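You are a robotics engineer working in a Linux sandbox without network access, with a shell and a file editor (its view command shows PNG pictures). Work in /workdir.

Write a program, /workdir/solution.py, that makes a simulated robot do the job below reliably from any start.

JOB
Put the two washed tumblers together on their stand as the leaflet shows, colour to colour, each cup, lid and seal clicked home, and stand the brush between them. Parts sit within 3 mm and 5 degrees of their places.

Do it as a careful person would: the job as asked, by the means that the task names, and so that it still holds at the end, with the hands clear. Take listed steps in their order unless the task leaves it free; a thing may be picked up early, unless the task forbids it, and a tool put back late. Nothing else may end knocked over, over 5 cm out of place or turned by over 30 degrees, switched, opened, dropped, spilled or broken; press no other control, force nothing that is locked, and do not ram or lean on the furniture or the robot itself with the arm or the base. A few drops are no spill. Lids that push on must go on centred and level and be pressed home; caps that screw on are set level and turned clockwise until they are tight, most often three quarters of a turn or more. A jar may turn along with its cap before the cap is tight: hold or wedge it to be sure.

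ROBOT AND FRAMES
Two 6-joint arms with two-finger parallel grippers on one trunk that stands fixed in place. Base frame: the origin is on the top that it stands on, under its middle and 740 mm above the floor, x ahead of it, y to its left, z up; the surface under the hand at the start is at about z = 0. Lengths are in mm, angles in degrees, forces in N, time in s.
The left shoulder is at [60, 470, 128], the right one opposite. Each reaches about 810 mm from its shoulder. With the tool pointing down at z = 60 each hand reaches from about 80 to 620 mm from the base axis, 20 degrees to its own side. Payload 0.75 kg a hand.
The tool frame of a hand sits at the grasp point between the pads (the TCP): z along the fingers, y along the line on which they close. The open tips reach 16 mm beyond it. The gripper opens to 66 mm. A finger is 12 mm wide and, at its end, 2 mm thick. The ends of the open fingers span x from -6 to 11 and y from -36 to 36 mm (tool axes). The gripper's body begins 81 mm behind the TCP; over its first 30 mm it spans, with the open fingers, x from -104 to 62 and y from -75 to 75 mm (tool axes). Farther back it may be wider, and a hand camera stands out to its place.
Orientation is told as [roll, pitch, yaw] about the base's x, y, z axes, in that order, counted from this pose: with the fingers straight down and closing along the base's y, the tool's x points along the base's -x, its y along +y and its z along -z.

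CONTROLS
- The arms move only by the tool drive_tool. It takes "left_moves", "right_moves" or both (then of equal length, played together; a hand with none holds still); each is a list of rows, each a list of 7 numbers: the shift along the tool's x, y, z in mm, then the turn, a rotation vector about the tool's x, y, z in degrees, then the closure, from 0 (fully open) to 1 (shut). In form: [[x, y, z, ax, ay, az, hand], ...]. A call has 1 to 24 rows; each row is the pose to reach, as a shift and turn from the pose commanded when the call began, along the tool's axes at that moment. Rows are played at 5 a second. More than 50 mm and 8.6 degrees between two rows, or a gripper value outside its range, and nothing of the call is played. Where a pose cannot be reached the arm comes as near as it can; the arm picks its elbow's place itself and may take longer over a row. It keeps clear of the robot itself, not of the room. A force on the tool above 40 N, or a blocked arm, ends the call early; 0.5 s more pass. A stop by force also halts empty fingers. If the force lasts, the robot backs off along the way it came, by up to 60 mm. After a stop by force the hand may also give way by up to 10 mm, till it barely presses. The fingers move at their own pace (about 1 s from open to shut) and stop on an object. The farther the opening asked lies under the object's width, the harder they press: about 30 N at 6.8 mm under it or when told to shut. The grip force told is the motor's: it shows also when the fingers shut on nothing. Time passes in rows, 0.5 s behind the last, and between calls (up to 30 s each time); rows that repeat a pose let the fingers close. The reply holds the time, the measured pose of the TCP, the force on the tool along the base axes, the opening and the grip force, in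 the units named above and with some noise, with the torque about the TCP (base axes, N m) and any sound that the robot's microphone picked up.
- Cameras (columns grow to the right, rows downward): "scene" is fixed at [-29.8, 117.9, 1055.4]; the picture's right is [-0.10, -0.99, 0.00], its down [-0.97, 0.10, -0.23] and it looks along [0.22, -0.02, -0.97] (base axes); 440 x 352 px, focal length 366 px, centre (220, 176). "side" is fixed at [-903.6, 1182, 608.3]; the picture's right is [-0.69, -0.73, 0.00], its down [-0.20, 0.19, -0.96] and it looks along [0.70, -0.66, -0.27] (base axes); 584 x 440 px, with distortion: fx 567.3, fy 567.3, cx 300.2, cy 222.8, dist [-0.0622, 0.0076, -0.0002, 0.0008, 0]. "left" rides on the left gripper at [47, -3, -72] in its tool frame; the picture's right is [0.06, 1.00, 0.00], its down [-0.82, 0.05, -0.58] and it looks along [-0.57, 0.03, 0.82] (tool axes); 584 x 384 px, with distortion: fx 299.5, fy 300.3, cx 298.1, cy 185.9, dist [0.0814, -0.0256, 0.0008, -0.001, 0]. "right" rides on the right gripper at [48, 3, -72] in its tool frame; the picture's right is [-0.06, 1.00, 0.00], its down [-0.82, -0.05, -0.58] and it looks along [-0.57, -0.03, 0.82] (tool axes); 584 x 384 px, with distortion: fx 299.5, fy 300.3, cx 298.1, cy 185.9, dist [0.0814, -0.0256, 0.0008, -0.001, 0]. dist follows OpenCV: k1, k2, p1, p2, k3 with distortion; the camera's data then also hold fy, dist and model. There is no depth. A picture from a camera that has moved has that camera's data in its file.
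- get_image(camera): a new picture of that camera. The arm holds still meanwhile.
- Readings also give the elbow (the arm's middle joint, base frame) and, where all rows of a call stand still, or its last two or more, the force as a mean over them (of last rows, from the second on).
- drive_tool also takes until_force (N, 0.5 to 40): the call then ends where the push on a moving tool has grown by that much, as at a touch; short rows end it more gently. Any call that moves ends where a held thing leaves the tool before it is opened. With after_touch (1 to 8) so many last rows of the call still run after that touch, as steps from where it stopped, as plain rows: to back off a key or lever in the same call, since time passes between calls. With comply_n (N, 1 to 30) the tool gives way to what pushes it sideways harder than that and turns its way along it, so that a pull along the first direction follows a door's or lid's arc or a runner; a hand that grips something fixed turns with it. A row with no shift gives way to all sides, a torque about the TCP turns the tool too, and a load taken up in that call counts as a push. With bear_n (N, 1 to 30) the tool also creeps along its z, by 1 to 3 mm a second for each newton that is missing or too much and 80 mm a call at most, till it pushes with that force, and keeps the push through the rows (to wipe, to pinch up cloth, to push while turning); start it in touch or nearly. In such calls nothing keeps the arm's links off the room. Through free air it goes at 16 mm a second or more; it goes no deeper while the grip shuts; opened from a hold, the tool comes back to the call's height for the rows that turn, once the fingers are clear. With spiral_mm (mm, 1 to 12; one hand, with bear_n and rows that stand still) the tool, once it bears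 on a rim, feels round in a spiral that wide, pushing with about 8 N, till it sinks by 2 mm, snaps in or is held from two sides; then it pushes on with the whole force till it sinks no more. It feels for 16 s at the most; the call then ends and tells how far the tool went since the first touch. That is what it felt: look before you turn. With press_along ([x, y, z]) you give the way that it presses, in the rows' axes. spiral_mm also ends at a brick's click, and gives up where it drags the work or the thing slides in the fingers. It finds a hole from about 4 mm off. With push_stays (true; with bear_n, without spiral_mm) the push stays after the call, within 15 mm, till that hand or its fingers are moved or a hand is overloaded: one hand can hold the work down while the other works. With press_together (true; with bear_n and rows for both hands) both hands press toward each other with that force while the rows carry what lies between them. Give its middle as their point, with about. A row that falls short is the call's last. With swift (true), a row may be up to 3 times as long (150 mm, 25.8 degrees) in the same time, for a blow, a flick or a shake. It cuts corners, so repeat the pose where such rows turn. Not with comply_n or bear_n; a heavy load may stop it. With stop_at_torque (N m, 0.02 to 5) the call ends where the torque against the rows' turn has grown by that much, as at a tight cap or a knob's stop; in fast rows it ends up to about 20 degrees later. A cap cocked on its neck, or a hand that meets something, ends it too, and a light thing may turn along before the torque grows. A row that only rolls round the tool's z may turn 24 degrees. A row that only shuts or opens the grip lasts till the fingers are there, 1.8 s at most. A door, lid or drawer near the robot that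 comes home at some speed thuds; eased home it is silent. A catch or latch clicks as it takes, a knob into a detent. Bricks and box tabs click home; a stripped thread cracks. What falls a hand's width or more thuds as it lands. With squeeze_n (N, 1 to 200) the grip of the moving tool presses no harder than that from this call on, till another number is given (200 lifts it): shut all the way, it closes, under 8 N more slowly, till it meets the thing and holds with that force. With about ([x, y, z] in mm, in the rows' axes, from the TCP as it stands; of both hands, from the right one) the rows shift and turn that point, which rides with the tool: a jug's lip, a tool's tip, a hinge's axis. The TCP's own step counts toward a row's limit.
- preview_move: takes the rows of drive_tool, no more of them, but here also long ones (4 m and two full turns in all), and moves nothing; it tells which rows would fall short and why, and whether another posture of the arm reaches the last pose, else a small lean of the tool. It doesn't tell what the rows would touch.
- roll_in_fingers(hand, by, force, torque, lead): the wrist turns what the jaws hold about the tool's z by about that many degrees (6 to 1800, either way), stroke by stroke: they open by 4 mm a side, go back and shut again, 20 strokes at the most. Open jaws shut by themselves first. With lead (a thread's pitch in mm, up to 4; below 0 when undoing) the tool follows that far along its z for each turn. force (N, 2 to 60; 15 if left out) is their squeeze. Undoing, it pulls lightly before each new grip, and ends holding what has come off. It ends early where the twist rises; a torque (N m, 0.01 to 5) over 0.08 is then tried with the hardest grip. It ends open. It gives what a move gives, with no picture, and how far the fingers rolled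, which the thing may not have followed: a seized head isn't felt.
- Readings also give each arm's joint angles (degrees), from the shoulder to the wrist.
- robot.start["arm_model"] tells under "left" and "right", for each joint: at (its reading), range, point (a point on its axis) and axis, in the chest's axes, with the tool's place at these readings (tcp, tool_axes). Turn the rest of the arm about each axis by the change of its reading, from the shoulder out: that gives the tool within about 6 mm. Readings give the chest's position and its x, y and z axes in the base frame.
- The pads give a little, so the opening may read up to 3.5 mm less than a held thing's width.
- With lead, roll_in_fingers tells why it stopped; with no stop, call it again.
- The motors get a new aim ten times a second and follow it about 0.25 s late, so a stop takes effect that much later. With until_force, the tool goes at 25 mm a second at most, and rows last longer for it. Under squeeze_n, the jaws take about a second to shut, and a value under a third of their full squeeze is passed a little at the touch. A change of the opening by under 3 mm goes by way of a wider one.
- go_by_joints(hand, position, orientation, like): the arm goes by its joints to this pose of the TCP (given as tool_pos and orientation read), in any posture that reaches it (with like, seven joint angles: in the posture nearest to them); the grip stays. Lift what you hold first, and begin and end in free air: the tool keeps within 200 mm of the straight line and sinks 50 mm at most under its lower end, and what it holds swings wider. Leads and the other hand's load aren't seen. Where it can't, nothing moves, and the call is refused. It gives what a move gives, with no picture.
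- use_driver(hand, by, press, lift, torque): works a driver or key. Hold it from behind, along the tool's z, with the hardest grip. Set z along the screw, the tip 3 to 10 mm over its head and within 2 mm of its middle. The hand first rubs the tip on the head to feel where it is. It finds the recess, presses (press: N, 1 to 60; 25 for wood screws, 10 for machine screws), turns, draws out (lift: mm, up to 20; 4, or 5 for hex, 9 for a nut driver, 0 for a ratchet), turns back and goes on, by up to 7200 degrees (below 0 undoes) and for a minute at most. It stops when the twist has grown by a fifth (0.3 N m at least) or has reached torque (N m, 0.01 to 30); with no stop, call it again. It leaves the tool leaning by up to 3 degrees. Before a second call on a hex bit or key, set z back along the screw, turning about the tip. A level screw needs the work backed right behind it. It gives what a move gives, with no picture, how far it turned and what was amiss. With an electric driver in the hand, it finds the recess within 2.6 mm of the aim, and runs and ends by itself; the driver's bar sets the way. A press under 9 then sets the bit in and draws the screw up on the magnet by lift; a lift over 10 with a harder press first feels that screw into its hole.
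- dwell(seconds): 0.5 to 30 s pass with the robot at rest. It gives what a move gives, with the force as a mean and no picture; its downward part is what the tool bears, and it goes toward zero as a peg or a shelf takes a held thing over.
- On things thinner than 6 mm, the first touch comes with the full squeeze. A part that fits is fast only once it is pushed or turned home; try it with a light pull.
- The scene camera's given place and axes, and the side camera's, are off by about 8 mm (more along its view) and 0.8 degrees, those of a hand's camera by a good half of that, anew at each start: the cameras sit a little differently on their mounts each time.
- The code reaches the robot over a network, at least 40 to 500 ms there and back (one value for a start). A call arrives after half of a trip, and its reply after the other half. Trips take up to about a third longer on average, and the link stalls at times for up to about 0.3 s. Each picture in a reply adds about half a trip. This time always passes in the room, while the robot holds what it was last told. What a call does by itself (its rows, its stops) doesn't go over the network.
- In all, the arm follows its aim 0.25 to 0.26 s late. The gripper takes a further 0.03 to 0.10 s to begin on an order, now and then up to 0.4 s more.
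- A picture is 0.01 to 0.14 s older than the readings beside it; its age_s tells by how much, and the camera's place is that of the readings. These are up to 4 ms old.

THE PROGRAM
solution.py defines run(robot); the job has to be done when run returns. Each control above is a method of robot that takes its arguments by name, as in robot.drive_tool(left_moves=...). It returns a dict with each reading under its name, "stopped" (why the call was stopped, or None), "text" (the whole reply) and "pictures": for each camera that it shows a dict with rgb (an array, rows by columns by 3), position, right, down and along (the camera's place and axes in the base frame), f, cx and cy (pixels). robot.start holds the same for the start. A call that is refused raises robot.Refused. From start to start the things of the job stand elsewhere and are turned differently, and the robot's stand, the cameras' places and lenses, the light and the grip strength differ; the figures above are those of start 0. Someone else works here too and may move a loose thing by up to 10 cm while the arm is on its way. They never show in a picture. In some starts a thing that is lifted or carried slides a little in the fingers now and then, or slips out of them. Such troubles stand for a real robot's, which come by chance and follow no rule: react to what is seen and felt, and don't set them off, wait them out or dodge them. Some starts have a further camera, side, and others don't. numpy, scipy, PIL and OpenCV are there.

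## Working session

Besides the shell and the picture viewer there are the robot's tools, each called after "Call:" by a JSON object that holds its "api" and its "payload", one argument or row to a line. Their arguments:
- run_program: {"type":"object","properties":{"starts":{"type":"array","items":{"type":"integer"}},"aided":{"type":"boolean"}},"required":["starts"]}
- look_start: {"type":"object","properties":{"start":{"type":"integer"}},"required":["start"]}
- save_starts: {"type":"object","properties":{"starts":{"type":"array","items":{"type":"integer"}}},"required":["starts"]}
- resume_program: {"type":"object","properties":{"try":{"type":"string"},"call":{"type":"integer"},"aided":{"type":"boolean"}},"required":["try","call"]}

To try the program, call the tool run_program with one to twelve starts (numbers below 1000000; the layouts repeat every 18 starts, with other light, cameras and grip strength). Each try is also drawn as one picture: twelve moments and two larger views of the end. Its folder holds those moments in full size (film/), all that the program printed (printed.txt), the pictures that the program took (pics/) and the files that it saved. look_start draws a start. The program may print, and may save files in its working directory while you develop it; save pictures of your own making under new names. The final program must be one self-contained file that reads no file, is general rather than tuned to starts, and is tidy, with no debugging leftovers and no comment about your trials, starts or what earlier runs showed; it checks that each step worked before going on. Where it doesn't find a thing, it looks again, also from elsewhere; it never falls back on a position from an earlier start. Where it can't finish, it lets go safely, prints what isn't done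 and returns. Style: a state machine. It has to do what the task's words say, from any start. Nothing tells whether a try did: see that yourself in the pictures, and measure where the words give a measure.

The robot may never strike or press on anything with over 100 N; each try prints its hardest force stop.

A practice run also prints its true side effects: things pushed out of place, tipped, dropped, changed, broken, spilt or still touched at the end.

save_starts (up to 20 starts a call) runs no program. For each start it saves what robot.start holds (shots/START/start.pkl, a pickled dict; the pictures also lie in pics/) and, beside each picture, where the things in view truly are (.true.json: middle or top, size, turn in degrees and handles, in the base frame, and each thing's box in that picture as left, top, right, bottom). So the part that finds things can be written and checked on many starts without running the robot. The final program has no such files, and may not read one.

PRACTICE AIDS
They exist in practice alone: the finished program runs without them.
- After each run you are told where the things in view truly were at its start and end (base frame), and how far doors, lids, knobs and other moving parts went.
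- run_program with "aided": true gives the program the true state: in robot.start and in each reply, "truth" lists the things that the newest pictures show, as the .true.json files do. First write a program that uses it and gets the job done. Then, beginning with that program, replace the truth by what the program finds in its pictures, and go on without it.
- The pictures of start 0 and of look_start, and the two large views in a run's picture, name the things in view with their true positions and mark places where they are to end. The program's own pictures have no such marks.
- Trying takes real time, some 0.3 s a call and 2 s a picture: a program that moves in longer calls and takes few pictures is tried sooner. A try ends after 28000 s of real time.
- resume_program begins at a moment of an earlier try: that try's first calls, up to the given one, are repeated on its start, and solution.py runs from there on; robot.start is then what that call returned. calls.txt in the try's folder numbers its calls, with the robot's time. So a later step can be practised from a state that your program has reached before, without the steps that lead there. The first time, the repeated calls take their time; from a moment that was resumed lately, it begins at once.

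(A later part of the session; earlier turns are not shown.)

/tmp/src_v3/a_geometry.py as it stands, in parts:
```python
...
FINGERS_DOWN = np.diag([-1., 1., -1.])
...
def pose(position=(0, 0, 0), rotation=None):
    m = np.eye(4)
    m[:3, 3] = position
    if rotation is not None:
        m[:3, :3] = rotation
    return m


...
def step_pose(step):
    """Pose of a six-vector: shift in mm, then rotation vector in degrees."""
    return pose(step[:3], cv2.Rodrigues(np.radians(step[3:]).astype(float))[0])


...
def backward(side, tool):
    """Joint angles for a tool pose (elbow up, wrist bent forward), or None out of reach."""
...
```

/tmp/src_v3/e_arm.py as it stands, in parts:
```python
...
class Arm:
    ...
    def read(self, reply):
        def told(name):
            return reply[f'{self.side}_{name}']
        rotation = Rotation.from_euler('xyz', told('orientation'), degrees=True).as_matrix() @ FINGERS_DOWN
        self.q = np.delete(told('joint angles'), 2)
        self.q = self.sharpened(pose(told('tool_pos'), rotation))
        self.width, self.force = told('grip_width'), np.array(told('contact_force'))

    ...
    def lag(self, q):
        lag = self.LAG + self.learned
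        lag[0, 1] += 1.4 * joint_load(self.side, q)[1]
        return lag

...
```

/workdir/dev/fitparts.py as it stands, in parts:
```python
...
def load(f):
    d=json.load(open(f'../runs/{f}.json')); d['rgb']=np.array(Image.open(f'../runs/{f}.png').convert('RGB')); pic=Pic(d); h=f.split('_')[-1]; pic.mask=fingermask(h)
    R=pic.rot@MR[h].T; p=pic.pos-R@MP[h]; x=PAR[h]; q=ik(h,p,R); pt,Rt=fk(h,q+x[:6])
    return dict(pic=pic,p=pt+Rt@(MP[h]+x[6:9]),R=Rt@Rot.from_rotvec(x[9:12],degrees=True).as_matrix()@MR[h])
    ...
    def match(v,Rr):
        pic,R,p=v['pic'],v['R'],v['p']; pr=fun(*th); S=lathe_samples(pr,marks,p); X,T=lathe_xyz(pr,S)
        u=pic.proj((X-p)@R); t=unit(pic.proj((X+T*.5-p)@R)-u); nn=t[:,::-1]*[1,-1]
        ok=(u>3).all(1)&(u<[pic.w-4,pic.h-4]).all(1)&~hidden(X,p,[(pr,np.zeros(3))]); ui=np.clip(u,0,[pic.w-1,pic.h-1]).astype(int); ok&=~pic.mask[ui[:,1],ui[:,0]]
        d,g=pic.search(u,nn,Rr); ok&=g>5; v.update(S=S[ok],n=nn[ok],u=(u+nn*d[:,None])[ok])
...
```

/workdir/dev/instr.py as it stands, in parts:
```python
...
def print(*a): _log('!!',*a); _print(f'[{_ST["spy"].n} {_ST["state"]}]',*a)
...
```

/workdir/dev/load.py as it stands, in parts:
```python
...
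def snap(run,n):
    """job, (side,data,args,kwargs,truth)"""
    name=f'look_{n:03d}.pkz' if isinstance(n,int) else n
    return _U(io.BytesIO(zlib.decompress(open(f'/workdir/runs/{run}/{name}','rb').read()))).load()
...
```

```bash
cd /workdir && cat src/d_estimate.py src/f_scene.py
```

```text
# -------------------------------------------------------------- estimation

class Belief:
    """One Kalman filter over the errors of the arms and the poses of all things."""

    def __init__(self):
        self.nodes, self.cov = [], np.zeros((0, 0))

    def add(self, node, sigma):
        first = len(self.cov)
        self.cov = np.pad(self.cov, (0, len(sigma)))
        index = np.arange(first, len(self.cov))
        self.cov[index, index] = np.square(sigma)
        if node not in self.nodes:
            self.nodes.append(node)
        return index

    def update(self, jacobian, fit):
        cross = self.cov @ jacobian.T
        gain = cross @ np.linalg.inv(np.eye(6) + fit.information @ (jacobian @ cross + fit.noise))
        self.cov -= gain @ fit.information @ cross.T
        self.cov = (self.cov + self.cov.T) / 2
        for node in self.nodes:
            node.correct(gain @ fit.evidence)


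class Node:
    """A frame whose pose on its parent (the table, if there is none) is being estimated."""

    def __init__(self, belief, parent=None, local=np.eye(4), sigma=(0,) * 6):
        self.belief, self.parent, self.local = belief, parent, local
        self.index = belief.add(self, sigma)

    def frame(self):
        return self.parent.frame() @ self.local if self.parent else self.local

    def jacobian(self):
        columns = self.parent.jacobian() if self.parent else np.zeros((6, len(self.belief.cov)))
        columns[:, self.index] += adjoint(self.frame())
        return columns

    def correct(self, change):
        self.local = self.local @ step_pose(change[self.index])

    def doubt(self, sigma, about):
        """Covariance of the node's own step, for deviations told in the frame about."""
        spread = adjoint(inverse(self.frame()) @ about) * np.array(sigma)
        return spread @ spread.T

    def loosen(self, cov):
        self.belief.cov[np.ix_(self.index, self.index)] += cov

    def fade(self, share):
        self.belief.cov[self.index] *= share
        self.belief.cov[:, self.index] *= share


class Flange(Node):
    """The true tool frame: the joint readings plus their offsets and flex, and a small wandering rest."""
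    WANDER = np.array([.5, .5, .4, .1, .1, .1])

    def __init__(self, belief, side, q):
        super().__init__(belief, sigma=self.WANDER)
        self.side, self.q, self.error = side, q, np.zeros(12)
        self.error_index = belief.add(self, [1.5, 1.5, 1.5, 2, 2, 2.5, 0, .7, .7, .7, .7, 0])

    def offsets(self, q):
        return self.error[:6] + self.error[6:] * joint_load(self.side, q)

    def frame(self, q=None):
        q = self.q if q is None else q
        return forward(self.side, q + self.offsets(q)) @ self.local

    def readings_for(self, frame):
        q = backward(self.side, frame @ inverse(self.local))
        return None if q is None else q - self.offsets(q)

    def jacobian(self):
        columns = super().jacobian()
        twists = forward(self.side, self.q + self.offsets(self.q), True)[1]
        columns[:, self.error_index] = np.hstack([twists, twists * joint_load(self.side, self.q)])
        return columns

    def correct(self, change):
        super().correct(change)
        self.error = self.error + change[self.error_index]

    def moved_to(self, q):
        share = np.exp(-np.linalg.norm(q - self.q) / 15)
        self.q, self.local = q, step_pose(pose_step(self.local) * share)
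        self.fade(share)
        self.loosen(np.diag((1 - share ** 2) * self.WANDER ** 2))
        drifting = self.error_index[:6]
        self.belief.cov[drifting, drifting] += (1 - share) * .02 ** 2


class Thing(Node):
    """Something in the scene: known once found, missed when not where it was, fast when it cannot shift on its parent."""

    def __init__(self, belief, kind, colour, shape):
        super().__init__(belief)
        self.kind, self.colour, self.shape = kind, colour, shape
        self.name = f'{colour} {kind}'.strip()
        self.known = self.missed = self.fast = False
        self.pivot = pose(shape.middle)

    def put(self, parent, frame, sigma, pivot=None):
        """Starts the estimate afresh. Deviations are told about the pivot, along its axes."""
        self.parent, self.local = parent, inverse(parent.frame()) @ frame if parent else frame
        self.pivot = inverse(frame) @ (pose(apply(frame, self.shape.middle)) if pivot is None else pivot)
        self.known, self.missed, self.fast = True, False, False
        self.fade(0)
        self.loosen(self.spread(sigma))

    def spread(self, sigma):
        return self.doubt(sigma, self.frame() @ self.pivot)

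    def lost(self):
        return not self.known or self.missed and self.parent is None

    def middle(self):
        return apply(self.frame(), self.shape.middle)

    def rests_on(self, other):
        return self.parent is other or isinstance(self.parent, Thing) and self.parent.rests_on(other)


class View:
    """What a camera at some pose can see: hands are masked out, things hide each other."""

    def __init__(self, lens, camera, blocks, things):
        self.lens, self.camera = lens, camera
        self.mask = np.zeros(lens.size[::-1], np.uint8)
        for block in blocks:
            lens.cover(self.mask, apply(inverse(camera), block), 4)
        cv2.rectangle(self.mask, (0, 0), tuple(int(n) - 1 for n in lens.size), 1, 6)
        self.placed = [(thing, thing.frame()) for thing in things]

    def open_to_view(self, thing, frame, points):
        """Which points of the thing are in the picture and unhidden, and which are not hidden by itself."""
        eye = self.camera[:3, 3]
        seen = apply(inverse(self.camera) @ frame, points)
        local_eye = apply(inverse(frame), eye)
        free = ~np.any([piece.hides(points, local_eye) for piece in thing.shape.pieces], 0)
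        shown = free & (seen[:, 2] > 20) & (self.lens.lookup(self.mask[None], 0, self.lens.project(seen)) == 0)
        for other, at in self.placed:
            if other is not thing and shown.any():
                middle = apply(at, other.shape.middle) - eye
                sight = unit(apply(frame, points) - eye)
                near = shown & (np.linalg.norm(np.cross(sight, middle), axis=1) < other.shape.reach)
                if near.any():
                    there, its_eye = apply(inverse(at) @ frame, points[near]), apply(inverse(at), eye)
                    shown[near] = ~np.any([piece.hides(there, its_eye) for piece in other.shape.pieces], 0)
        return shown, free

    def edges(self, thing, frame):
        """The thing's edge points that show, their tangents and outward directions, and their share of its outline."""
        points, tangents, outward = thing.shape.edges(apply(inverse(frame), self.camera[:3, 3]))
        shown, free = self.open_to_view(thing, frame, points + .4 * outward)
        return points[shown], tangents[shown], outward[shown], shown.sum() / max(free.sum(), 1)

    def patches(self, thing, frame):
        points, paints, areas = thing.shape.patches(apply(inverse(frame), self.camera[:3, 3]))
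        shown = self.open_to_view(thing, frame, points)[0] if len(points) else []
        return points[shown], paints[shown], areas[shown]


class Fit:
    """Fits a thing's edges to a picture, from a guess with a covariance, and scores the result."""

    def __init__(self, picture, view, thing, frame, cov):
        self.picture, self.view, self.thing, self.frame = picture, view, thing, frame
        self.step, self.information, self.evidence = np.zeros(6), np.zeros((6, 6)), np.zeros(6)
        self.relative = inverse(view.camera) @ frame
        self.scale = picture.lens.focal[0] / max(apply(self.relative, thing.shape.middle)[2], 50)
        error = adjoint(pose(thing.shape.middle)) * np.repeat([.15 + .35 / self.scale, .15], 3)
        self.noise = error @ error.T            # what a picture is off by, however well it is fitted
        self.cov = cov + self.noise
        self.edge = self.paint = self.score = 0.
        self.sample()

    def result(self):
        return self.frame @ step_pose(self.step)

    def sample(self):
        self.points, self.tangents, self.outward, self.shown = self.view.edges(self.thing, self.result())
        self.usable = len(self.points) >= 12

    def pixels(self, points):
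        return self.picture.lens.project(apply(self.relative @ step_pose(self.step), points))

    def outline(self):
        pixels = self.pixels(self.points)
        return pixels, unit(self.pixels(self.points + .5 * self.tangents) - pixels)[:, ::-1] * [1, -1]

    def jacobian(self, points, directions):
        """How far the points move along picture directions, per step of the thing."""
        relative = self.relative @ step_pose(self.step)
        seen = apply(relative, points)
        pull = np.c_[directions, -(directions * seen[:, :2]).sum(1) / seen[:, 2]]
        pull = (pull * self.picture.lens.focal[0] / seen[:, 2:]) @ relative[:3, :3]
        return np.c_[pull, np.radians(np.cross(points, pull))]

    def search(self, effort=1.):
        """Tries poses drawn from the covariance, ever closer round the best; returns that one's merit."""
        picture, lookup = self.picture, self.picture.lens.lookup
        few = slice(None, None, len(self.points) // 60 + 1)
        pixels, normals = (x[few] for x in self.outline())
        layers = np.round(np.arctan2(normals[:, 1], normals[:, 0]) / np.pi * picture.DIRECTIONS).astype(int)
        patches, paints, areas = self.view.patches(self.thing, self.result())
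        some = slice(None, None, len(patches) // 30 + 1)
        points = np.vstack([self.points[few], patches[some]])
        values, vectors = np.linalg.eigh(self.cov)
        root = vectors * np.sqrt(np.maximum(values, 0))
        motion = self.jacobian(np.repeat(points, 2, 0), np.tile(np.eye(2), (len(points), 1))) @ root
        _, sizes, modes = np.linalg.svd(motion / np.sqrt(len(points)), full_matrices=False)
        if sizes[0] < 1.2:
            return 1.
        motion, start = (motion @ modes.T).T.astype(np.float32), self.pixels(points).astype(np.float32)
        count = int(np.clip(effort * 20 * np.prod(1 + sizes / 2.5), 150, 6000 * effort))
        random, best = np.random.default_rng(0), np.zeros((1, 6))
        for level, spread in ((1, 1.4), (1, np.minimum(3.5 / sizes, .7)), (0, np.minimum(2 / sizes, .5)),
                              (0, np.minimum(1 / sizes, .3))):
            tries = np.vstack([best, best[np.arange(count) % len(best)] + random.normal(size=(count, 6)) * spread])
            moved = start + (tries.astype(np.float32) @ motion).reshape(len(tries), -1, 2)
            merit = lookup(picture.edges[level], layers % picture.DIRECTIONS, moved[:, :len(pixels)]).mean(1)
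            if len(patches):
                share = lookup(picture.paints, paints[some], moved[:, len(pixels):]) @ areas[some] / areas[some].sum()
                merit = merit * (.1 + share)
            merit = merit * np.exp(-.015 * (tries ** 2).sum(1))
            best, count = tries[np.argsort(-merit)[:count // 60 + 2]], max(count // 2, 150)
        self.step = self.step + root @ modes.T @ best[0]
        self.sample()
        return merit.max()

    def refine(self):
        for reach in (7, 5, 4, 3, 2, 2, 1.5):
            if reach in (4, 1.5):
                self.sample()
            if not self.usable:
                return self
            pixels, normals = self.outline()
            offsets, found = self.picture.nearest_edges(pixels, normals, reach)
            jacobian = self.jacobian(self.points, normals)
            blur = np.hypot(.2, .12 * self.scale)
            weights = found / (1 + (offsets / (blur + .15 * reach)) ** 2) ** 2 / blur ** 2 * 20 / (len(pixels) + 20)
            # Light and blur make a thing look thicker or thinner, so its girth tells little of its distance.
            along = np.clip(self.points[:, 2:] / self.thing.shape.height, 0, 1)
            girth = np.sign(((self.pixels(self.points + .3 * self.outward) - pixels) * normals).sum(1, keepdims=True))
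            girth = girth * np.c_[along, 1 - along] * blur * self.thing.shape.girth_doubt
            weighted = girth.T * weights
            weighted = jacobian.T * weights - jacobian.T @ weighted.T @ np.linalg.solve(np.eye(2) + weighted @ girth, weighted)
            self.information, self.evidence = weighted @ jacobian, weighted @ (offsets + jacobian @ self.step)
            self.step = self.cov @ np.linalg.solve(np.eye(6) + self.information @ self.cov, self.evidence)
        self.edge = np.mean(found & (np.abs(offsets) < .55 + 1.2 * blur))
        points, paints, areas = self.view.patches(self.thing, self.result())
        self.paint = 1.
        if len(points) > 3:
            self.paint = self.picture.lens.lookup(self.picture.paints, paints, self.pixels(points)) @ areas / areas.sum()
        astray = self.thing.parent is None and min(self.ends(), default=1) < .2
        self.score = 0. if astray else self.edge * min(1., self.paint / .75)
        return self

    def ends(self):
        """For each end of a rod that shows, how clearly the paint stops there."""
        eye = inverse(self.relative @ step_pose(self.step))[:3, 3]
        for paint, height, way in self.thing.shape.ends:
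            points = np.outer(height + way * np.array([-13, -10, -7, 6, 9, 12]), UP)
            if self.view.open_to_view(self.thing, self.result(), points + 9 * unit(eye - points))[0].all():
                share = self.picture.lens.lookup(self.picture.paints, PAINTS.index(paint), self.pixels(points))
                yield share[:3].mean() - share[3:].mean()

    def solve(self):
        if self.usable:
            self.search()
        return self.refine()


# ------------------------------------------------------------------- scene

RODS = ('straw', 'brush')
ROD_HEIGHT = 15.                    # about how high a rod lies, on its rest or beside it
FOUND, KEPT = .62, .5               # scores that a new and a tracked thing must reach


def clusters(points, radius, most):
    """Middles of the densest groups of table points."""
    middles = []
    while len(points) > 5 and len(middles) < most:
        near = np.linalg.norm(points[:, None] - points, axis=2) < radius
        group = near[near.sum(1).argmax()]
        middles.append(points[group].mean(0))
        points = points[np.linalg.norm(points - middles[-1], axis=1) > radius]
    return middles


def streaks(points, most):
    """Both ends of the longest thin streaks among table points."""
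    found = []
    while len(points) > 15 and len(found) < most:
        angles = np.radians(np.arange(0, 180, 2))
        across = points[:, :2] @ [-np.sin(angles), np.cos(angles)]
        gap = np.abs(across[::len(points) // 40 + 1, None] - across)
        near = (gap < 5) & (np.linalg.norm(points[::len(points) // 40 + 1, None] - points, axis=2) < 180)[..., None]
        merit = near.sum(1) - ((gap > 8) & (gap < 16)).sum(1)
        seed, angle = np.unravel_index(merit.argmax(), merit.shape)
        streak, points = points[near[seed, :, angle]], points[~near[seed, :, angle]]
        direction = np.linalg.svd(streak - streak.mean(0), full_matrices=False)[2][0]
        ends = np.percentile((streak - streak.mean(0)) @ direction, [1, 99])
        if np.ptp(ends) > 45:
            found.append(streak.mean(0) + ends[:, None] * direction)
    return found


class Leaflet:
    """The leaflet stands facing the robot like a tent; it is lighter than what lies before and beside it."""
    BACK, HALF, HEIGHT = 96., 210., 265.
    PLACES = np.mgrid[280:680:6, -280:281:12, :1].reshape(3, -1).T
    YAWS = range(-12, 13, 3)

    def __init__(self):
        self.merit, self.frame = np.zeros((len(self.YAWS), len(self.PLACES))), None

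    def weigh(self, picture, view):
        foot = [[(4, y, 12), (-12, y, 0)] for y in range(-195, 196, 30)]
        sides = [[(z * self.BACK / self.HEIGHT, side * (self.HALF - inset), z) for inset in (10, -14)]
                 for side in (1, -1) for z in (25, 60, 95)]
        maps = np.array([np.log(cv2.GaussianBlur(picture.light, (0, 0), 1)), view.mask == 0])
        for merit, yaw in zip(self.merit, self.YAWS):
            pairs = np.array(foot + sides) @ turn(2, yaw).T + self.PLACES[:, None, None]
            pixels = picture.lens.project(apply(inverse(view.camera), pairs))
            light, shown = (picture.lens.lookup(maps, layer, pixels) for layer in (0, 1))
            merit += (np.clip(light[..., 0] - light[..., 1] - .1, -.3, .3) * shown.min(2)).sum(1)
        if self.merit.max() > 1.5:
            yaw, place = np.nonzero(self.merit > .95 * self.merit.max())
            self.frame = pose(self.PLACES[place].mean(0), turn(2, np.array(self.YAWS)[yaw].mean()))

    def face(self):
        corners = np.array([(-12, self.HALF + 12, 0), (self.BACK, self.HALF + 12, self.HEIGHT)])
        return apply(self.frame, np.vstack([corners, corners * [1, -1, 1]]))

    def distance(self, points):
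        x, y, z = apply(inverse(self.frame), points).T
        before = (z * self.BACK - x * self.HEIGHT) / np.hypot(self.BACK, self.HEIGHT)
        return np.max([before - 5, np.abs(y) - self.HALF - 12, z - self.HEIGHT], 0)


class Scene:
    """Finds the things in the hands' pictures and keeps track of them."""

    def __init__(self, link):
        self.link, self.belief = link, Belief()
        self.arms = link.arms = {side: Arm(link, side, self.belief) for side in SHOULDER}
        self.stand = Thing(self.belief, 'stand', '', stand_shape())
        self.leaflet = Leaflet()
        self.parts = {(kind, colour): Thing(self.belief, kind, colour, part_shape(kind, colour))
                      for kind in ('boot', 'cup', 'lid', 'seal', 'straw', 'brush')
                      for colour in (('',) if kind == 'brush' else COLOURS)}
        self.things = [self.stand, *self.parts.values()]

    def present(self):
        return [thing for thing in self.things if not thing.lost()]

    def other(self, arm):
        return self.arms['left' if arm.side == 'right' else 'right']

    def view(self, arm, frame=None, other_frame=None):
        frame = arm.frame(arm.flange.q) if frame is None else frame
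        other = self.other(arm)
        blocks = arm.blocks(frame)[:4] + other.blocks(other.frame() if other_frame is None else other_frame)
        return View(arm.lens, arm.camera_at(frame), blocks, self.present())

    def look(self, arm, data=None, surveying=False):
        """Takes a picture and updates all from it. Returns the fits of the things that it confirms."""
        data = data or self.link.call('get_image', camera=arm.side)['pictures'][arm.side]
        picture = Picture(data)
        arm.flange.moved_to(arm.sharpened(camera_pose(data) @ inverse(arm.mount)))
        self.other(arm).flange.moved_to(self.other(arm).q)
        if arm.width > arm.OPEN - .3:
            self.calibrate(arm, picture)
        eye = arm.camera.frame()[:3, 3]
        fits = {}
        for thing in sorted((t for t in self.things if t.known),
                            key=lambda t: (t is not self.stand, np.linalg.norm(t.middle() - eye))):
            fits[thing] = self.track(arm, picture, thing)
        fits.update(self.discover(arm, picture, [self.stand]))
        if surveying:
            self.leaflet.weigh(picture, self.view(arm))
        fits.update(self.discover(arm, picture, self.parts.values()))
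        return {thing: fit for thing, fit in fits.items() if fit}

    def fit(self, arm, picture, view, thing, frame, extra=0.):
        jacobian = adjoint(inverse(frame)) @ (thing.jacobian() - arm.camera.jacobian())
        return Fit(picture, view, thing, frame, jacobian @ self.belief.cov @ jacobian.T + extra), jacobian

    def calibrate(self, arm, picture):
        """The open fingers tell where the camera sits on the hand."""
        view = View(arm.lens, arm.camera.frame(), [], [])
        fit, jacobian = self.fit(arm, picture, view, arm.fingers, arm.fingers.frame())
        if fit.solve().score > KEPT:
            self.belief.update(jacobian, fit)

    def track(self, arm, picture, thing):
        view = self.view(arm)
        fit, jacobian = self.fit(arm, picture, view, thing, thing.frame())
        size = fit.scale * min(thing.shape.radius, 30)
        if not fit.usable or fit.shown < .2 or size < 2.2:
            return None
        fit.solve()
        if fit.score < .7 and not thing.fast:
            shaken = thing.spread(self.freedom(thing))
            second = self.fit(arm, picture, view, thing, thing.frame(), shaken)[0].solve()
            if second.score > max(fit.score + .15, FOUND) and second.shown > .35:
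                if np.linalg.norm(second.pixels(second.points) - fit.pixels(second.points), axis=1).mean() > 1.8:
                    thing.loosen(shaken)
                fit = second
        if fit.score > KEPT:
            self.belief.update(jacobian, fit)
            thing.missed = False
            return fit
        if fit.shown > .5 and fit.scale > .75 and (fit.score < .3 or fit.paint < .4):
            thing.missed = True
        return None

    @staticmethod
    def room_to_be(thing, shift, twist):
        """Deviations of a thing on the table. A rod may lie on its rest, beside it or half on it."""
        return np.array([shift, shift, 6, 2, 2, twist] if thing.kind in RODS else [shift, shift, .3, .1, .1, twist])

    def lose(self, thing, frame):
        """The thing is gone from where it was last; it is to be sought on the table below."""
        thing.put(None, self.resting(thing, apply(frame, thing.shape.middle), 0, RESTS[thing.kind][0]),
                  self.room_to_be(thing, 10, 5))
        thing.missed = True

    def freedom(self, thing):
        """How far a thing may have shifted unnoticed."""
        if thing.parent is None:
            return self.room_to_be(thing, 8, 5)
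        return (4, 1, 4, 3, 8, 3) if thing.parent.kind == 'fingers' else (4, 4, 1.5, 2, 2, 0)

    def discover(self, arm, picture, things):
        """Searches the picture for those of the things whose place is not known."""
        wanted = [thing for thing in things if thing.lost()]
        if not wanted:
            return {}
        view = self.view(arm)
        explained = view.mask.copy()
        for thing, frame in view.placed:
            for piece in thing.shape.pieces:
                arm.lens.cover(explained, apply(inverse(view.camera) @ frame, piece.hull), 3)
        if self.leaflet.frame is not None:
            arm.lens.cover(explained, apply(inverse(view.camera), self.leaflet.face()), 3)
        candidates = []
        for thing in wanted:
            fits = []
            for frame in self.guesses(picture, view, thing, explained):
                fit = self.guess(arm, picture, view, thing, frame, 1.)
                if fit.usable and fit.shown > .3:
                    fits.append((fit.search(.3), fit))
            for _, fit in sorted(fits, key=lambda x: -x[0])[:3]:
                candidates.append(max(fit.refine(), self.guess(arm, picture, view, thing, fit.result(), .3).solve(),
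                                      key=lambda f: f.score))
        found = {}
        for fit in sorted(candidates, key=lambda f: -f.score):
            thing, frame = fit.thing, fit.result()
            if thing not in found and self.convincing(fit) and self.room_for(thing, frame):
                thing.put(None, self.levelled(thing, frame, view.camera[:3, 3]), self.room_to_be(thing, 25, 8))
                found[thing] = self.track(arm, picture, thing)
                thing.missed = not found[thing]
        return found

    def guess(self, arm, picture, view, thing, frame, freedom):
        """A fit that starts from a rough place on the table."""
        carry = adjoint(inverse(frame))
        camera = carry @ arm.camera.jacobian()
        free = carry @ adjoint(pose(apply(frame, thing.shape.middle))) * self.room_to_be(thing, 12, 6) * freedom
        return Fit(picture, view, thing, frame, camera @ self.belief.cov @ camera.T + free @ free.T)

    def convincing(self, fit):
        """Enough of a new thing has to show, and of a rod an end, which alone tells where along its line it is."""
        if fit.thing.kind in RODS:
            return fit.score > FOUND and fit.shown > .4 and max(fit.ends(), default=0) > .5
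        return fit.score > FOUND and fit.shown > (.4 if fit.thing is self.stand else .6)

    def room_for(self, thing, frame):
        middle = apply(frame, thing.shape.middle)
        return thing is self.stand or all(
            np.linalg.norm((other.middle() - middle)[:2]) > 20 for other in self.present() if other is not thing)

    @staticmethod
    def resting(thing, at, yaw, tilt):
        """The pose of a thing that rests on the table with its middle over a point."""
        rotation = turn(2, yaw) @ turn(1, tilt)
        height = ROD_HEIGHT if thing.kind in RODS else -((thing.shape.hull - thing.shape.middle) @ rotation[2]).min()
        return pose(np.r_[at[:2], thing.shape.middle[2] if tilt == 0 else height] - rotation @ thing.shape.middle, rotation)

    def levelled(self, thing, frame, eye):
        """The resting pose that looks most like this one from the eye."""
        tilt = min(RESTS[thing.kind], key=lambda tilt: abs(tilt - angle_between(frame[:3, 2], UP)))
        yaw = bearing(frame[:3, 2 if tilt % 180 else 0])
        sight = apply(frame, thing.shape.middle) - eye
        height = apply(self.resting(thing, eye, yaw, tilt), thing.shape.middle)[2]
        return self.resting(thing, eye + sight * (height - eye[2]) / sight[2], yaw, tilt)

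    def guesses(self, picture, view, thing, explained):
        def painted(paint, height):
            rows, columns = np.nonzero((picture.paints[PAINTS.index(paint)] > .6) & (explained == 0))
            if len(rows) < 20:
                return np.zeros((0, 3))
            rays = picture.lens.rays(np.c_[columns, rows][::len(rows) // 3000 + 1]) @ view.camera[:3, :3].T
            rays = rays[unit(rays)[:, 2] < -.3]
            points = view.camera[:3, 3] + rays * (height - view.camera[2, 3]) / rays[:, 2:]
            points = points[(np.abs(points[:, :2] - [330, 0]) < [400, 720]).all(1)]
            return points[::len(points) // 600 + 1]

        if thing.kind == 'stand':
            return [pose(at - turn(2, yaw) @ RING_AT[colour] - 8 * UP, turn(2, yaw)) for colour in COLOURS
                    for at in clusters(painted(colour[0], BOARD_TOP + 8), 55, 4) for yaw in range(0, 360, 15)
                    if self.wood_beside(picture, view, at, turn(2, yaw) @ RING_AT[colour])]
        if thing.kind in RODS:
            paint, beyond = thing.colour[:1] or 'l', thing.shape.pieces[0].height - thing.shape.middle[2]
            return [self.resting(thing, b - unit(b - a) * beyond, bearing(b - a), 90)
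                    for ends in streaks(painted(paint, ROD_HEIGHT), 4) for a, b in (ends, ends[::-1])]
        return [self.resting(thing, at, yaw, tilt) for tilt in (RESTS[thing.kind] if thing.known else (0,))
                for at in clusters(painted(thing.colour[0], thing.shape.radius if tilt % 180 else thing.shape.middle[2]),
                                   1.3 * thing.shape.reach, 5)
                for yaw in range(0, 360, 24 if tilt % 180 else 360)]

    @staticmethod
    def wood_beside(picture, view, ring, offset):
        points = ring - (offset * np.array([[0], [.8], [1], [1.2], [2]]) * [1, 1, 0])
        pixels = picture.lens.project(apply(inverse(view.camera), points))
        return picture.lens.lookup(picture.paints, PAINTS.index('w'), pixels).mean() > .5
```

```bash
cd /workdir && cat src/a_geometry.py | sed -n 1,134p
```

```text
import contextlib
import functools
import re
from dataclasses import dataclass, replace

import cv2
import numpy as np
from scipy.sparse.csgraph import dijkstra
from scipy.spatial.transform import Rotation

# ---------------------------------------------------------------- geometry

UP = np.array([0., 0., 1.])
FINGERS_DOWN = np.diag([-1., 1., -1.])


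def unit(v):
    return v / np.maximum(np.linalg.norm(v, axis=-1, keepdims=True), 1e-9)


def turn(axis, degrees):
    """Rotation matrix about coordinate axis 0, 1 or 2."""
    c, s = np.cos(np.radians(degrees)), np.sin(np.radians(degrees))
    i, j = (axis + 1) % 3, (axis + 2) % 3
    m = np.eye(3)
    m[i, i], m[i, j], m[j, i], m[j, j] = c, -s, s, c
    return m


def pose(position=(0, 0, 0), rotation=None):
    m = np.eye(4)
    m[:3, 3] = position
    if rotation is not None:
        m[:3, :3] = rotation
    return m


def inverse(m):
    return pose(-m[:3, :3].T @ m[:3, 3], m[:3, :3].T)


def apply(m, points):
    return np.asarray(points, float) @ m[:3, :3].T + m[:3, 3]


def raised(m, dz):
    return pose(UP * dz) @ m


def step_pose(step):
    """Pose of a six-vector: shift in mm, then rotation vector in degrees."""
    return pose(step[:3], cv2.Rodrigues(np.radians(step[3:]).astype(float))[0])


def pose_step(m):
    return np.r_[m[:3, 3], Rotation.from_matrix(m[:3, :3]).as_rotvec(degrees=True)]


def adjoint(m):
    """Carries a small six-vector step from frame m into the frame that m is given in."""
    (x, y, z), r = np.radians(m[:3, 3]), m[:3, :3]
    a = np.zeros((6, 6))
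    a[:3, :3] = a[3:, 3:] = r
    a[:3, 3:] = np.array([[0, -z, y], [z, 0, -x], [-y, x, 0]]) @ r
    return a


def bearing(v):
    return np.degrees(np.arctan2(v[1], v[0]))


def angle_between(a, b):
    return np.degrees(np.arccos(np.clip(unit(a) @ unit(b), -1, 1)))


def leaning(heading, lean):
    """Tool rotation with level jaws, the fingers leaning from straight down toward heading."""
    return turn(2, heading) @ turn(1, -lean) @ FINGERS_DOWN


# -------------------------------------------------------------- kinematics

SHOULDER = {'left': np.array([60., 470., 128.]), 'right': np.array([60., -470., 128.])}
JOINT_SIGN = {'left': np.array([-1., 1, 1, -1, 1, -1]), 'right': np.ones(6)}
JOINT_AXIS = (2, 1, 1, 2, 1, 2)
LINKS = np.array([[0, 0, 0], [59.55, 0, 300], [0, 0, 0], [0, 0, 300], [0, 0, 0], [0, 0, 199.7]])
JOINT_LOW = np.array([-170., -95., 22., -168., 12., -170.])
JOINT_HIGH = np.array([170., 65., 165., 168., 121., 170.])


def forward(side, q, twists=False):
    """Tool pose for joint angles; on request also each joint's step per degree."""
    p, r, columns = SHOULDER[side], np.eye(3), []
    for axis, sign, angle, link in zip(JOINT_AXIS, JOINT_SIGN[side], q, LINKS):
        if twists:
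            columns.append(adjoint(pose(p, r))[:, 3 + axis] * sign)
        r = r @ turn(axis, sign * angle)
        p = p + r @ link
    return (pose(p, r), np.array(columns).T) if twists else pose(p, r)


def backward(side, tool):
    """Joint angles for a tool pose (elbow up, wrist bent forward), or None out of reach."""
    upper, fore = np.linalg.norm(LINKS[1]), LINKS[3, 2]
    crook = np.arctan2(LINKS[1, 0], LINKS[1, 2])
    wrist = tool[:3, 3] - tool[:3, 2] * LINKS[5, 2] - SHOULDER[side]
    c = (wrist @ wrist - upper ** 2 - fore ** 2) / (2 * upper * fore)
    if abs(c) > 1:
        return None
    bend = np.arccos(c)
    lift = np.arctan2(np.hypot(*wrist[:2]), wrist[2]) - np.arctan2(fore * np.sin(bend), upper + fore * c)
    arm = np.r_[bearing(wrist), np.degrees([lift - crook, bend + crook])]
    m = (turn(2, arm[0]) @ turn(1, arm[1] + arm[2])).T @ tool[:3, :3]
    hand = np.degrees([np.arctan2(m[1, 2], m[0, 2]), np.arccos(np.clip(m[2, 2], -1, 1)),
                       np.arctan2(m[2, 1], -m[2, 0])])
    return np.r_[arm, hand] * JOINT_SIGN[side]


def elbow_at(side, q):
    return SHOULDER[side] + turn(2, q[0] * JOINT_SIGN[side][0]) @ turn(1, q[1]) @ LINKS[1]


def joint_margin(q):
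    return -1. if q is None else min((q - JOINT_LOW).min(), (JOINT_HIGH - q).min())


def joint_load(side, q):
    """Rough share of the arm's weight that each joint bears."""
    elbow = turn(2, q[0] * JOINT_SIGN[side][0]) @ turn(1, q[1] + q[2])
    hand = np.cross(forward(side, q)[:3, 2], -UP)
    pitch = hand @ (elbow @ turn(2, q[3] * JOINT_SIGN[side][3]))[:, 1]
    fore = np.sin(np.radians(q[1] + q[2]))
    return np.array([0, .55 * np.sin(np.radians(q[1] + 11)) + .35 * fore + .1 * pitch,
                     .75 * fore + .25 * pitch, hand @ elbow[:, 2] * JOINT_SIGN[side][3], pitch, 0])
```

```bash
cd /workdir && cat > dev/moves.py <<'EOF'
exec(open('/workdir/dev/load.py').read())
import re
def moves(run):
    L=pickle.load(open(f'/workdir/runs/{run}/log.pkl','rb')); st={}
    for l in open(f'/workdir/runs/{run}/log.txt'):
        m=re.match(r'  \[(\d+) t\d+\] (\w+) (.*?) (est|pad|true|left|right|$)',l)
        if m: st[int(m.group(1))+1]=(m.group(2),m.group(3))
    cmd={}; out=[]; state=None; lastq={}
    for n,k,kw,r in L:
        state=st.get(n,state)
        if k=='go_by_joints':
            cmd[kw['hand']]=pose(kw['position'],Rotation.from_euler('xyz',kw['orientation'],degrees=True).as_matrix()@FINGERS_DOWN)
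        if k=='drive_tool':
            side='left' if 'left_moves' in kw else 'right'; rows=kw[side+'_moves']; base=cmd[side]
            aims=np.array([backward(side,base)]+[backward(side,base@step_pose(np.array(x[:6]))) for x in rows]); cmd[side]=base@step_pose(np.array(rows[-1][:6]))
            rot=Rotation.from_euler('xyz',r[side+'_orientation'],degrees=True).as_matrix()@FINGERS_DOWN
            q=backward(side,pose(r[side+'_tool_pos'],rot))
            out.append(dict(n=n,side=side,state=state,aims=aims,q=q,q0=lastq.get(side,q),e=q-aims[-1],w=r[side+'_grip_width'],F=r[side+'_contact_force'],pos=np.array(r[side+'_tool_pos']),cmd=cmd[side][:3,3]))
            lastq[side]=q
    return out
EOF
cat > /tmp/a.py <<'EOF'
exec(open('/workdir/dev/moves.py').read())
M=moves('022_start7')
for m in M:
    if 100<=m['n']<=154: print(m['n'],m['side'][0],m['state'][0][:4],len(m['aims'])-1,'dq',(m['q']-m['q0'])[:5],'daim',(m['aims'][-1]-m['aims'][0])[:3],'e',m['e'][:5],'dz %.1f'%(m['pos'][2]-m['cmd'][2]))
print(m['q'])
for n in (29,33,35,37,39):
    job,_=snap('022_start7',n); print(n,job.arm.side,job.arm.q,job.arm.learned[:,:5].round(2).tolist(), job.arm.lag(job.arm.q)[:,:3].round(2).tolist())
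EOF
OMP_NUM_THREADS=1 python3 /tmp/a.py
```

```text
101 r aim 2 dq [-0.02  0.56  0.34 -0.12 -0.4 ] daim [-0.1   0.45  0.53] e [-0.02  0.36  0.08 -0.01  0.3 ] dz -3.6
102 r inse 2 dq [-0.02  0.38  0.25  0.   -0.63] daim [-0.02  0.15  0.6 ] e [-0.02  0.58 -0.26 -0.01  0.4 ] dz -3.6
103 r inse 2 dq [ 0.05  0.4   0.27  0.11 -0.38] daim [-0.02  0.39  0.23] e [ 0.05  0.6  -0.22 -0.31  0.48] dz -4.0
104 r inse 2 dq [-0.07  0.15  0.29  0.12 -0.34] daim [0.05 0.41 0.26] e [-0.07  0.33 -0.19  0.25  0.58] dz -2.1
105 r inse 1 dq [ 0.02  0.17  0.45 -0.09 -0.52] daim [-0.06  0.15  0.29] e [ 0.01  0.36 -0.03  0.04  0.46] dz -3.1
106 r inse 3 dq [ 0.03  0.01  1.4  -0.02 -1.81] daim [ 0.01 -1.37  1.66] e [ 0.03  1.74 -0.29  0.08  0.66] dz -13.3
107 r inse 3 dq [-0.04  0.02  0.69  0.   -0.81] daim [0.03 1.59 0.15] e [-0.04  0.17  0.26  0.09  0.15] dz -3.0
108 r inse 1 dq [ 0.    0.12  0.39 -0.   -0.51] daim [-0.04  0.03  0.68] e [ 0.    0.26 -0.03  0.09  0.49] dz -2.3
109 r inse 1 dq [-0.04 -0.01  0.33  0.   -0.52] daim [0.   0.13 0.38] e [-0.04  0.13 -0.09  0.09  0.48] dz -0.9
110 r rele 1 dq [-0.    0.03 -0.07  0.03  0.24] daim [-0.04 -0.86 -0.87] e [-0.    1.02  0.71 -0.15  0.06] dz -12.6
111 r rele 2 dq [ 0.07  0.01 -0.04  0.21  0.02] daim [0. 0. 0.] e [0.07 1.03 0.67 0.06 0.08] dz -12.5
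112 r rele 5 dq [-0.27 -1.59 -6.07  0.04  7.46] daim [-0.09 -2.36 -6.43] e [-0.11  1.8   1.03  0.26 -0.37] dz -20.8
115 l appr 22 dq [-48.59  21.25 -35.58  52.06   2.97] daim [-48.69  21.23 -35.56] e [ 0.06  0.09  0.04 -0.1   0.65] dz -2.5
117 l gras 3 dq [-0.15  1.19  1.34  0.33 -2.52] daim [-0.33  0.82  2.15] e [ 0.25  0.47 -0.77 -0.13  1.25] dz -1.7
118 l gras 2 dq [-0.05 -0.04  0.48 -0.27  0.54] daim [ 0.12 -0.   -0.32] e [0.07 0.43 0.03 0.06 0.11] dz -4.5
119 l gras 4 dq [ 0.04 -0.26 -0.85  0.24 -0.58] daim [ 0.15 -1.66 -1.45] e [-0.04  1.83  0.63  0.03  0.4 ] dz -22.9
120 l gras 4 dq [ 0.01  0.42  1.05 -0.02 -0.68] daim [-0.16  1.92  1.65] e [ 0.13  0.34  0.03 -0.12  0.05] dz -3.5
121 l gras 4 dq [ 0.01 -0.5  -0.68 -0.63  1.34] daim [ 0.01 -2.18 -1.38] e [ 0.14  2.02  0.73 -0.24  0.06] dz -24.6
122 l gras 5 dq [-0.06  2.    3.59  1.44 -5.82] daim [0.01 3.65 4.43] e [ 0.07  0.37 -0.11 -0.03  0.61] dz -4.0
123 l gras 2 dq [ 0.03  0.01  0.06 -0.07 -0.18] daim [0. 0. 0.] e [ 0.1   0.38 -0.05 -0.1   0.42] dz -4.2
124 l lift 5 dq [-0.05 -2.18 -3.01 -0.79  5.87] daim [-0.02 -3.86 -4.1 ] e [0.08 2.06 1.05 0.12 0.22] dz -27.4
125 r carr 14 dq [-59.32 -32.48  22.57  -0.34  33.64] daim [-59.6  -31.49  23.43] e [ 0.17  0.81  0.16 -0.08 -0.56] dz -4.4
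126 l carr 23 dq [ 31.32  32.76 -61.64  -3.33  28.21] daim [ 31.6   34.71 -62.67] e [-0.2   0.1   2.07  0.04 -0.12] dz -15.8
127 r carr 17 dq [  7.48  -3.57  25.07  32.34 -37.01] daim [ 7.76 -3.7  25.56] e [-0.12  0.95 -0.33 -0.65  0.33] dz -3.6
130 l aim 3 dq [ 0.29  0.88  0.89 -0.5  -0.49] daim [ 0.18 -0.    3.09] e [-0.1   0.98 -0.13  0.01  0.64] dz -12.0
133 l aim 3 dq [ 0.04 -0.67  1.65  0.01 -1.8 ] daim [-0.17 -2.69  2.27] e [ 0.11  3.01 -0.75 -0.18  0.88] dz -32.1
134 l aim 3 dq [-0.01  0.13 -4.31  0.    2.58] daim [-0.24  0.18 -3.84] e [ 0.33  2.96 -1.22 -0.14  1.26] dz -29.1
135 l aim 3 dq [-0.18 -0.64  5.18  0.22 -3.23] daim [ 0.   -0.54  4.2 ] e [ 0.16  2.86 -0.24  0.04  0.54] dz -33.3
136 l aim 3 dq [ 0.1   0.84 -2.65 -0.26  1.59] daim [ 0.36  3.   -3.84] e [-0.11  0.7   0.95 -0.12 -0.02] dz -15.1
137 l aim 3 dq [ 0.03 -0.01  0.26  0.19  0.07] daim [-0.15 -2.2   1.89] e [ 0.07  2.89 -0.68  0.03  0.81] dz -31.1
138 l inse 1 dq [-0.05 -0.13  1.1   0.06 -0.57] daim [ 0.02 -0.19  1.09] e [-0.    2.95 -0.68  0.04  1.11] dz -32.4
139 l inse 2 dq [ 0.02 -0.74  1.64 -0.09 -1.4 ] daim [-0.05 -0.05  0.94] e [ 0.07  2.27  0.02 -0.05  0.51] dz -28.1
140 l inse 1 dq [-0.06 -0.47  0.89  0.21 -0.41] daim [0.   0.26 0.19] e [ 0.01  1.54  0.72  0.18 -0.08] dz -23.3
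141 l inse 1 dq [-0.01 -0.07  0.07  0.04  0.2 ] daim [0.   0.26 0.19] e [ 0.    1.22  0.61  0.24 -0.06] dz -18.7
142 l with 2 dq [ 0.03  1.46 -6.05 -0.01  4.68] daim [-0.04  2.41 -7.42] e [ 0.08  0.27  1.99  0.05 -0.51] dz -16.3
143 l carr 1 dq [-0.    0.45 -1.07 -0.3  -0.19] daim [ 0.03  0.08 -0.03] e [ 0.04  0.63  0.95 -0.06  0.43] dz -15.2
146 l aim 4 dq [-0.01 -5.1  12.33  0.07 -9.34] daim [-0.   -7.57 14.22] e [ 0.03  3.1  -0.93 -0.25  1.27] dz -32.7
149 l aim 2 dq [-0.   -0.86  2.61  0.21 -2.04] daim [-0.01 -0.37  1.82] e [ 0.05  2.61 -0.14 -0.13  0.96] dz -31.9
150 l aim 1 dq [ 0.01 -0.08  0.2   0.21 -0.6 ] daim [ 0.  0. -0.] e [ 0.05  2.52  0.05 -0.13  0.82] dz -32.2
151 l inse 2 dq [-0.05 -0.21  1.88  0.13 -1.87] daim [ 0.01 -0.    1.34] e [-0.    2.31  0.6  -0.   -0.05] dz -31.8
152 l inse 2 dq [ 0.03 -0.    1.56 -0.06 -1.66] daim [-0.04  0.    1.79] e [ 0.07  2.31  0.37 -0.25 -0.01] dz -30.2
153 l inse 4 dq [-0.05  1.09  0.29  0.34 -0.37] daim [0.24 2.34 0.89] e [-0.22  1.06 -0.23  0.09  0.78] dz -12.6
154 l inse 2 dq [ 0.02 -0.15  0.92  0.21 -2.06] daim [-0.26 -0.    0.87] e [ 0.06  0.91 -0.17  0.07 -0.16] dz -9.2
[  0.79 -15.13 103.31  -0.35 105.45   2.22]
29 right [60.49 17.09 82.67 -0.5  69.95  2.23] [[-0.11, 0.24, 0.53, -0.2, -0.2], [0.11, 0.3, 0.15, -0.11, -0.32]] [[0.09, 1.61, 1.43], [-0.09, 0.4, 0.15]]
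33 left [69.86 51.77 28.57  1.26 65.78 -3.12] [[0.05, 0.56, 0.38, -0.2, -0.1], [0.07, 0.11, -0.19, 0.21, 0.39]] [[0.25, 2.31, 1.28], [-0.13, 0.21, -0.19]]
35 left [70.15 52.57 29.58  0.7  65.35 -2.7 ] [[0.05, 0.56, 0.38, -0.23, 0.14], [0.09, 0.11, -0.17, 0.21, 0.39]] [[0.25, 2.31, 1.28], [-0.11, 0.21, -0.17]]
37 left [70.06 52.84 26.08  0.79 67.01 -3.  ] [[-0.01, 1.04, 0.02, -0.3, 0.26], [0.09, 0.52, -0.36, 0.27, 0.12]] [[0.19, 2.79, 0.92], [-0.11, 0.62, -0.36]]
39 left [70.04 47.64 38.63  0.86 57.53 -3.5 ] [[-0.01, 1.25, 0.02, -0.3, 0.62], [0.09, 0.52, -0.72, 0.27, 0.12]] [[0.19, 2.98, 0.92], [-0.11, 0.62, -0.72]]
```

```bash
cd /workdir && cat dev/ovs.py dev/replay.py && OMP_NUM_THREADS=1 python3 dev/ovs.py 022_start12 90 92 96 101
```

```text
exec(open('dev/load.py').read())
import sys
run=sys.argv[1]; ns=list(map(int,sys.argv[2:]))
sheet([cv2.imread(f'runs/{run}/ov_{n:03d}.jpg') for n in ns],2 if len(ns)<=4 else 3)
exec(open('/workdir/dev/load.py').read())
def replay(run,n,names=None,z=5):
    job,(side,data,a,k,truth)=snap(run,n); reshape(job); sc=job.scene; arm=sc.arms[side]
    fits=[]; old=Fit.solve
    def f(s):
        r=old(s); fits.append(s); return r
    Fit.solve=f
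    try: got=sc.look(arm,data,*a,**k)
    finally: Fit.solve=old
    ims=[]
    for ft in fits:
        if ft.usable and (not names or ft.thing.name in names):
            print(n,side,ft.thing.name,'step',ft.step,'sd',np.sqrt(np.diag(ft.cov)),'e/p/s %.2f %.2f %.2f scale %.2f'%(ft.edge,ft.paint,ft.shown,ft.scale)); ims.append(zoom(ft,data,z))
    return job,ims,truth
if __name__=='__main__':
    ims=[]
    for spec in sys.argv[1:]:
        run,n,names=spec.split(':'); ims+=replay(run,int(n),names.split(',') if names else None)[1]
    sheet(ims,min(len(ims),4))
```

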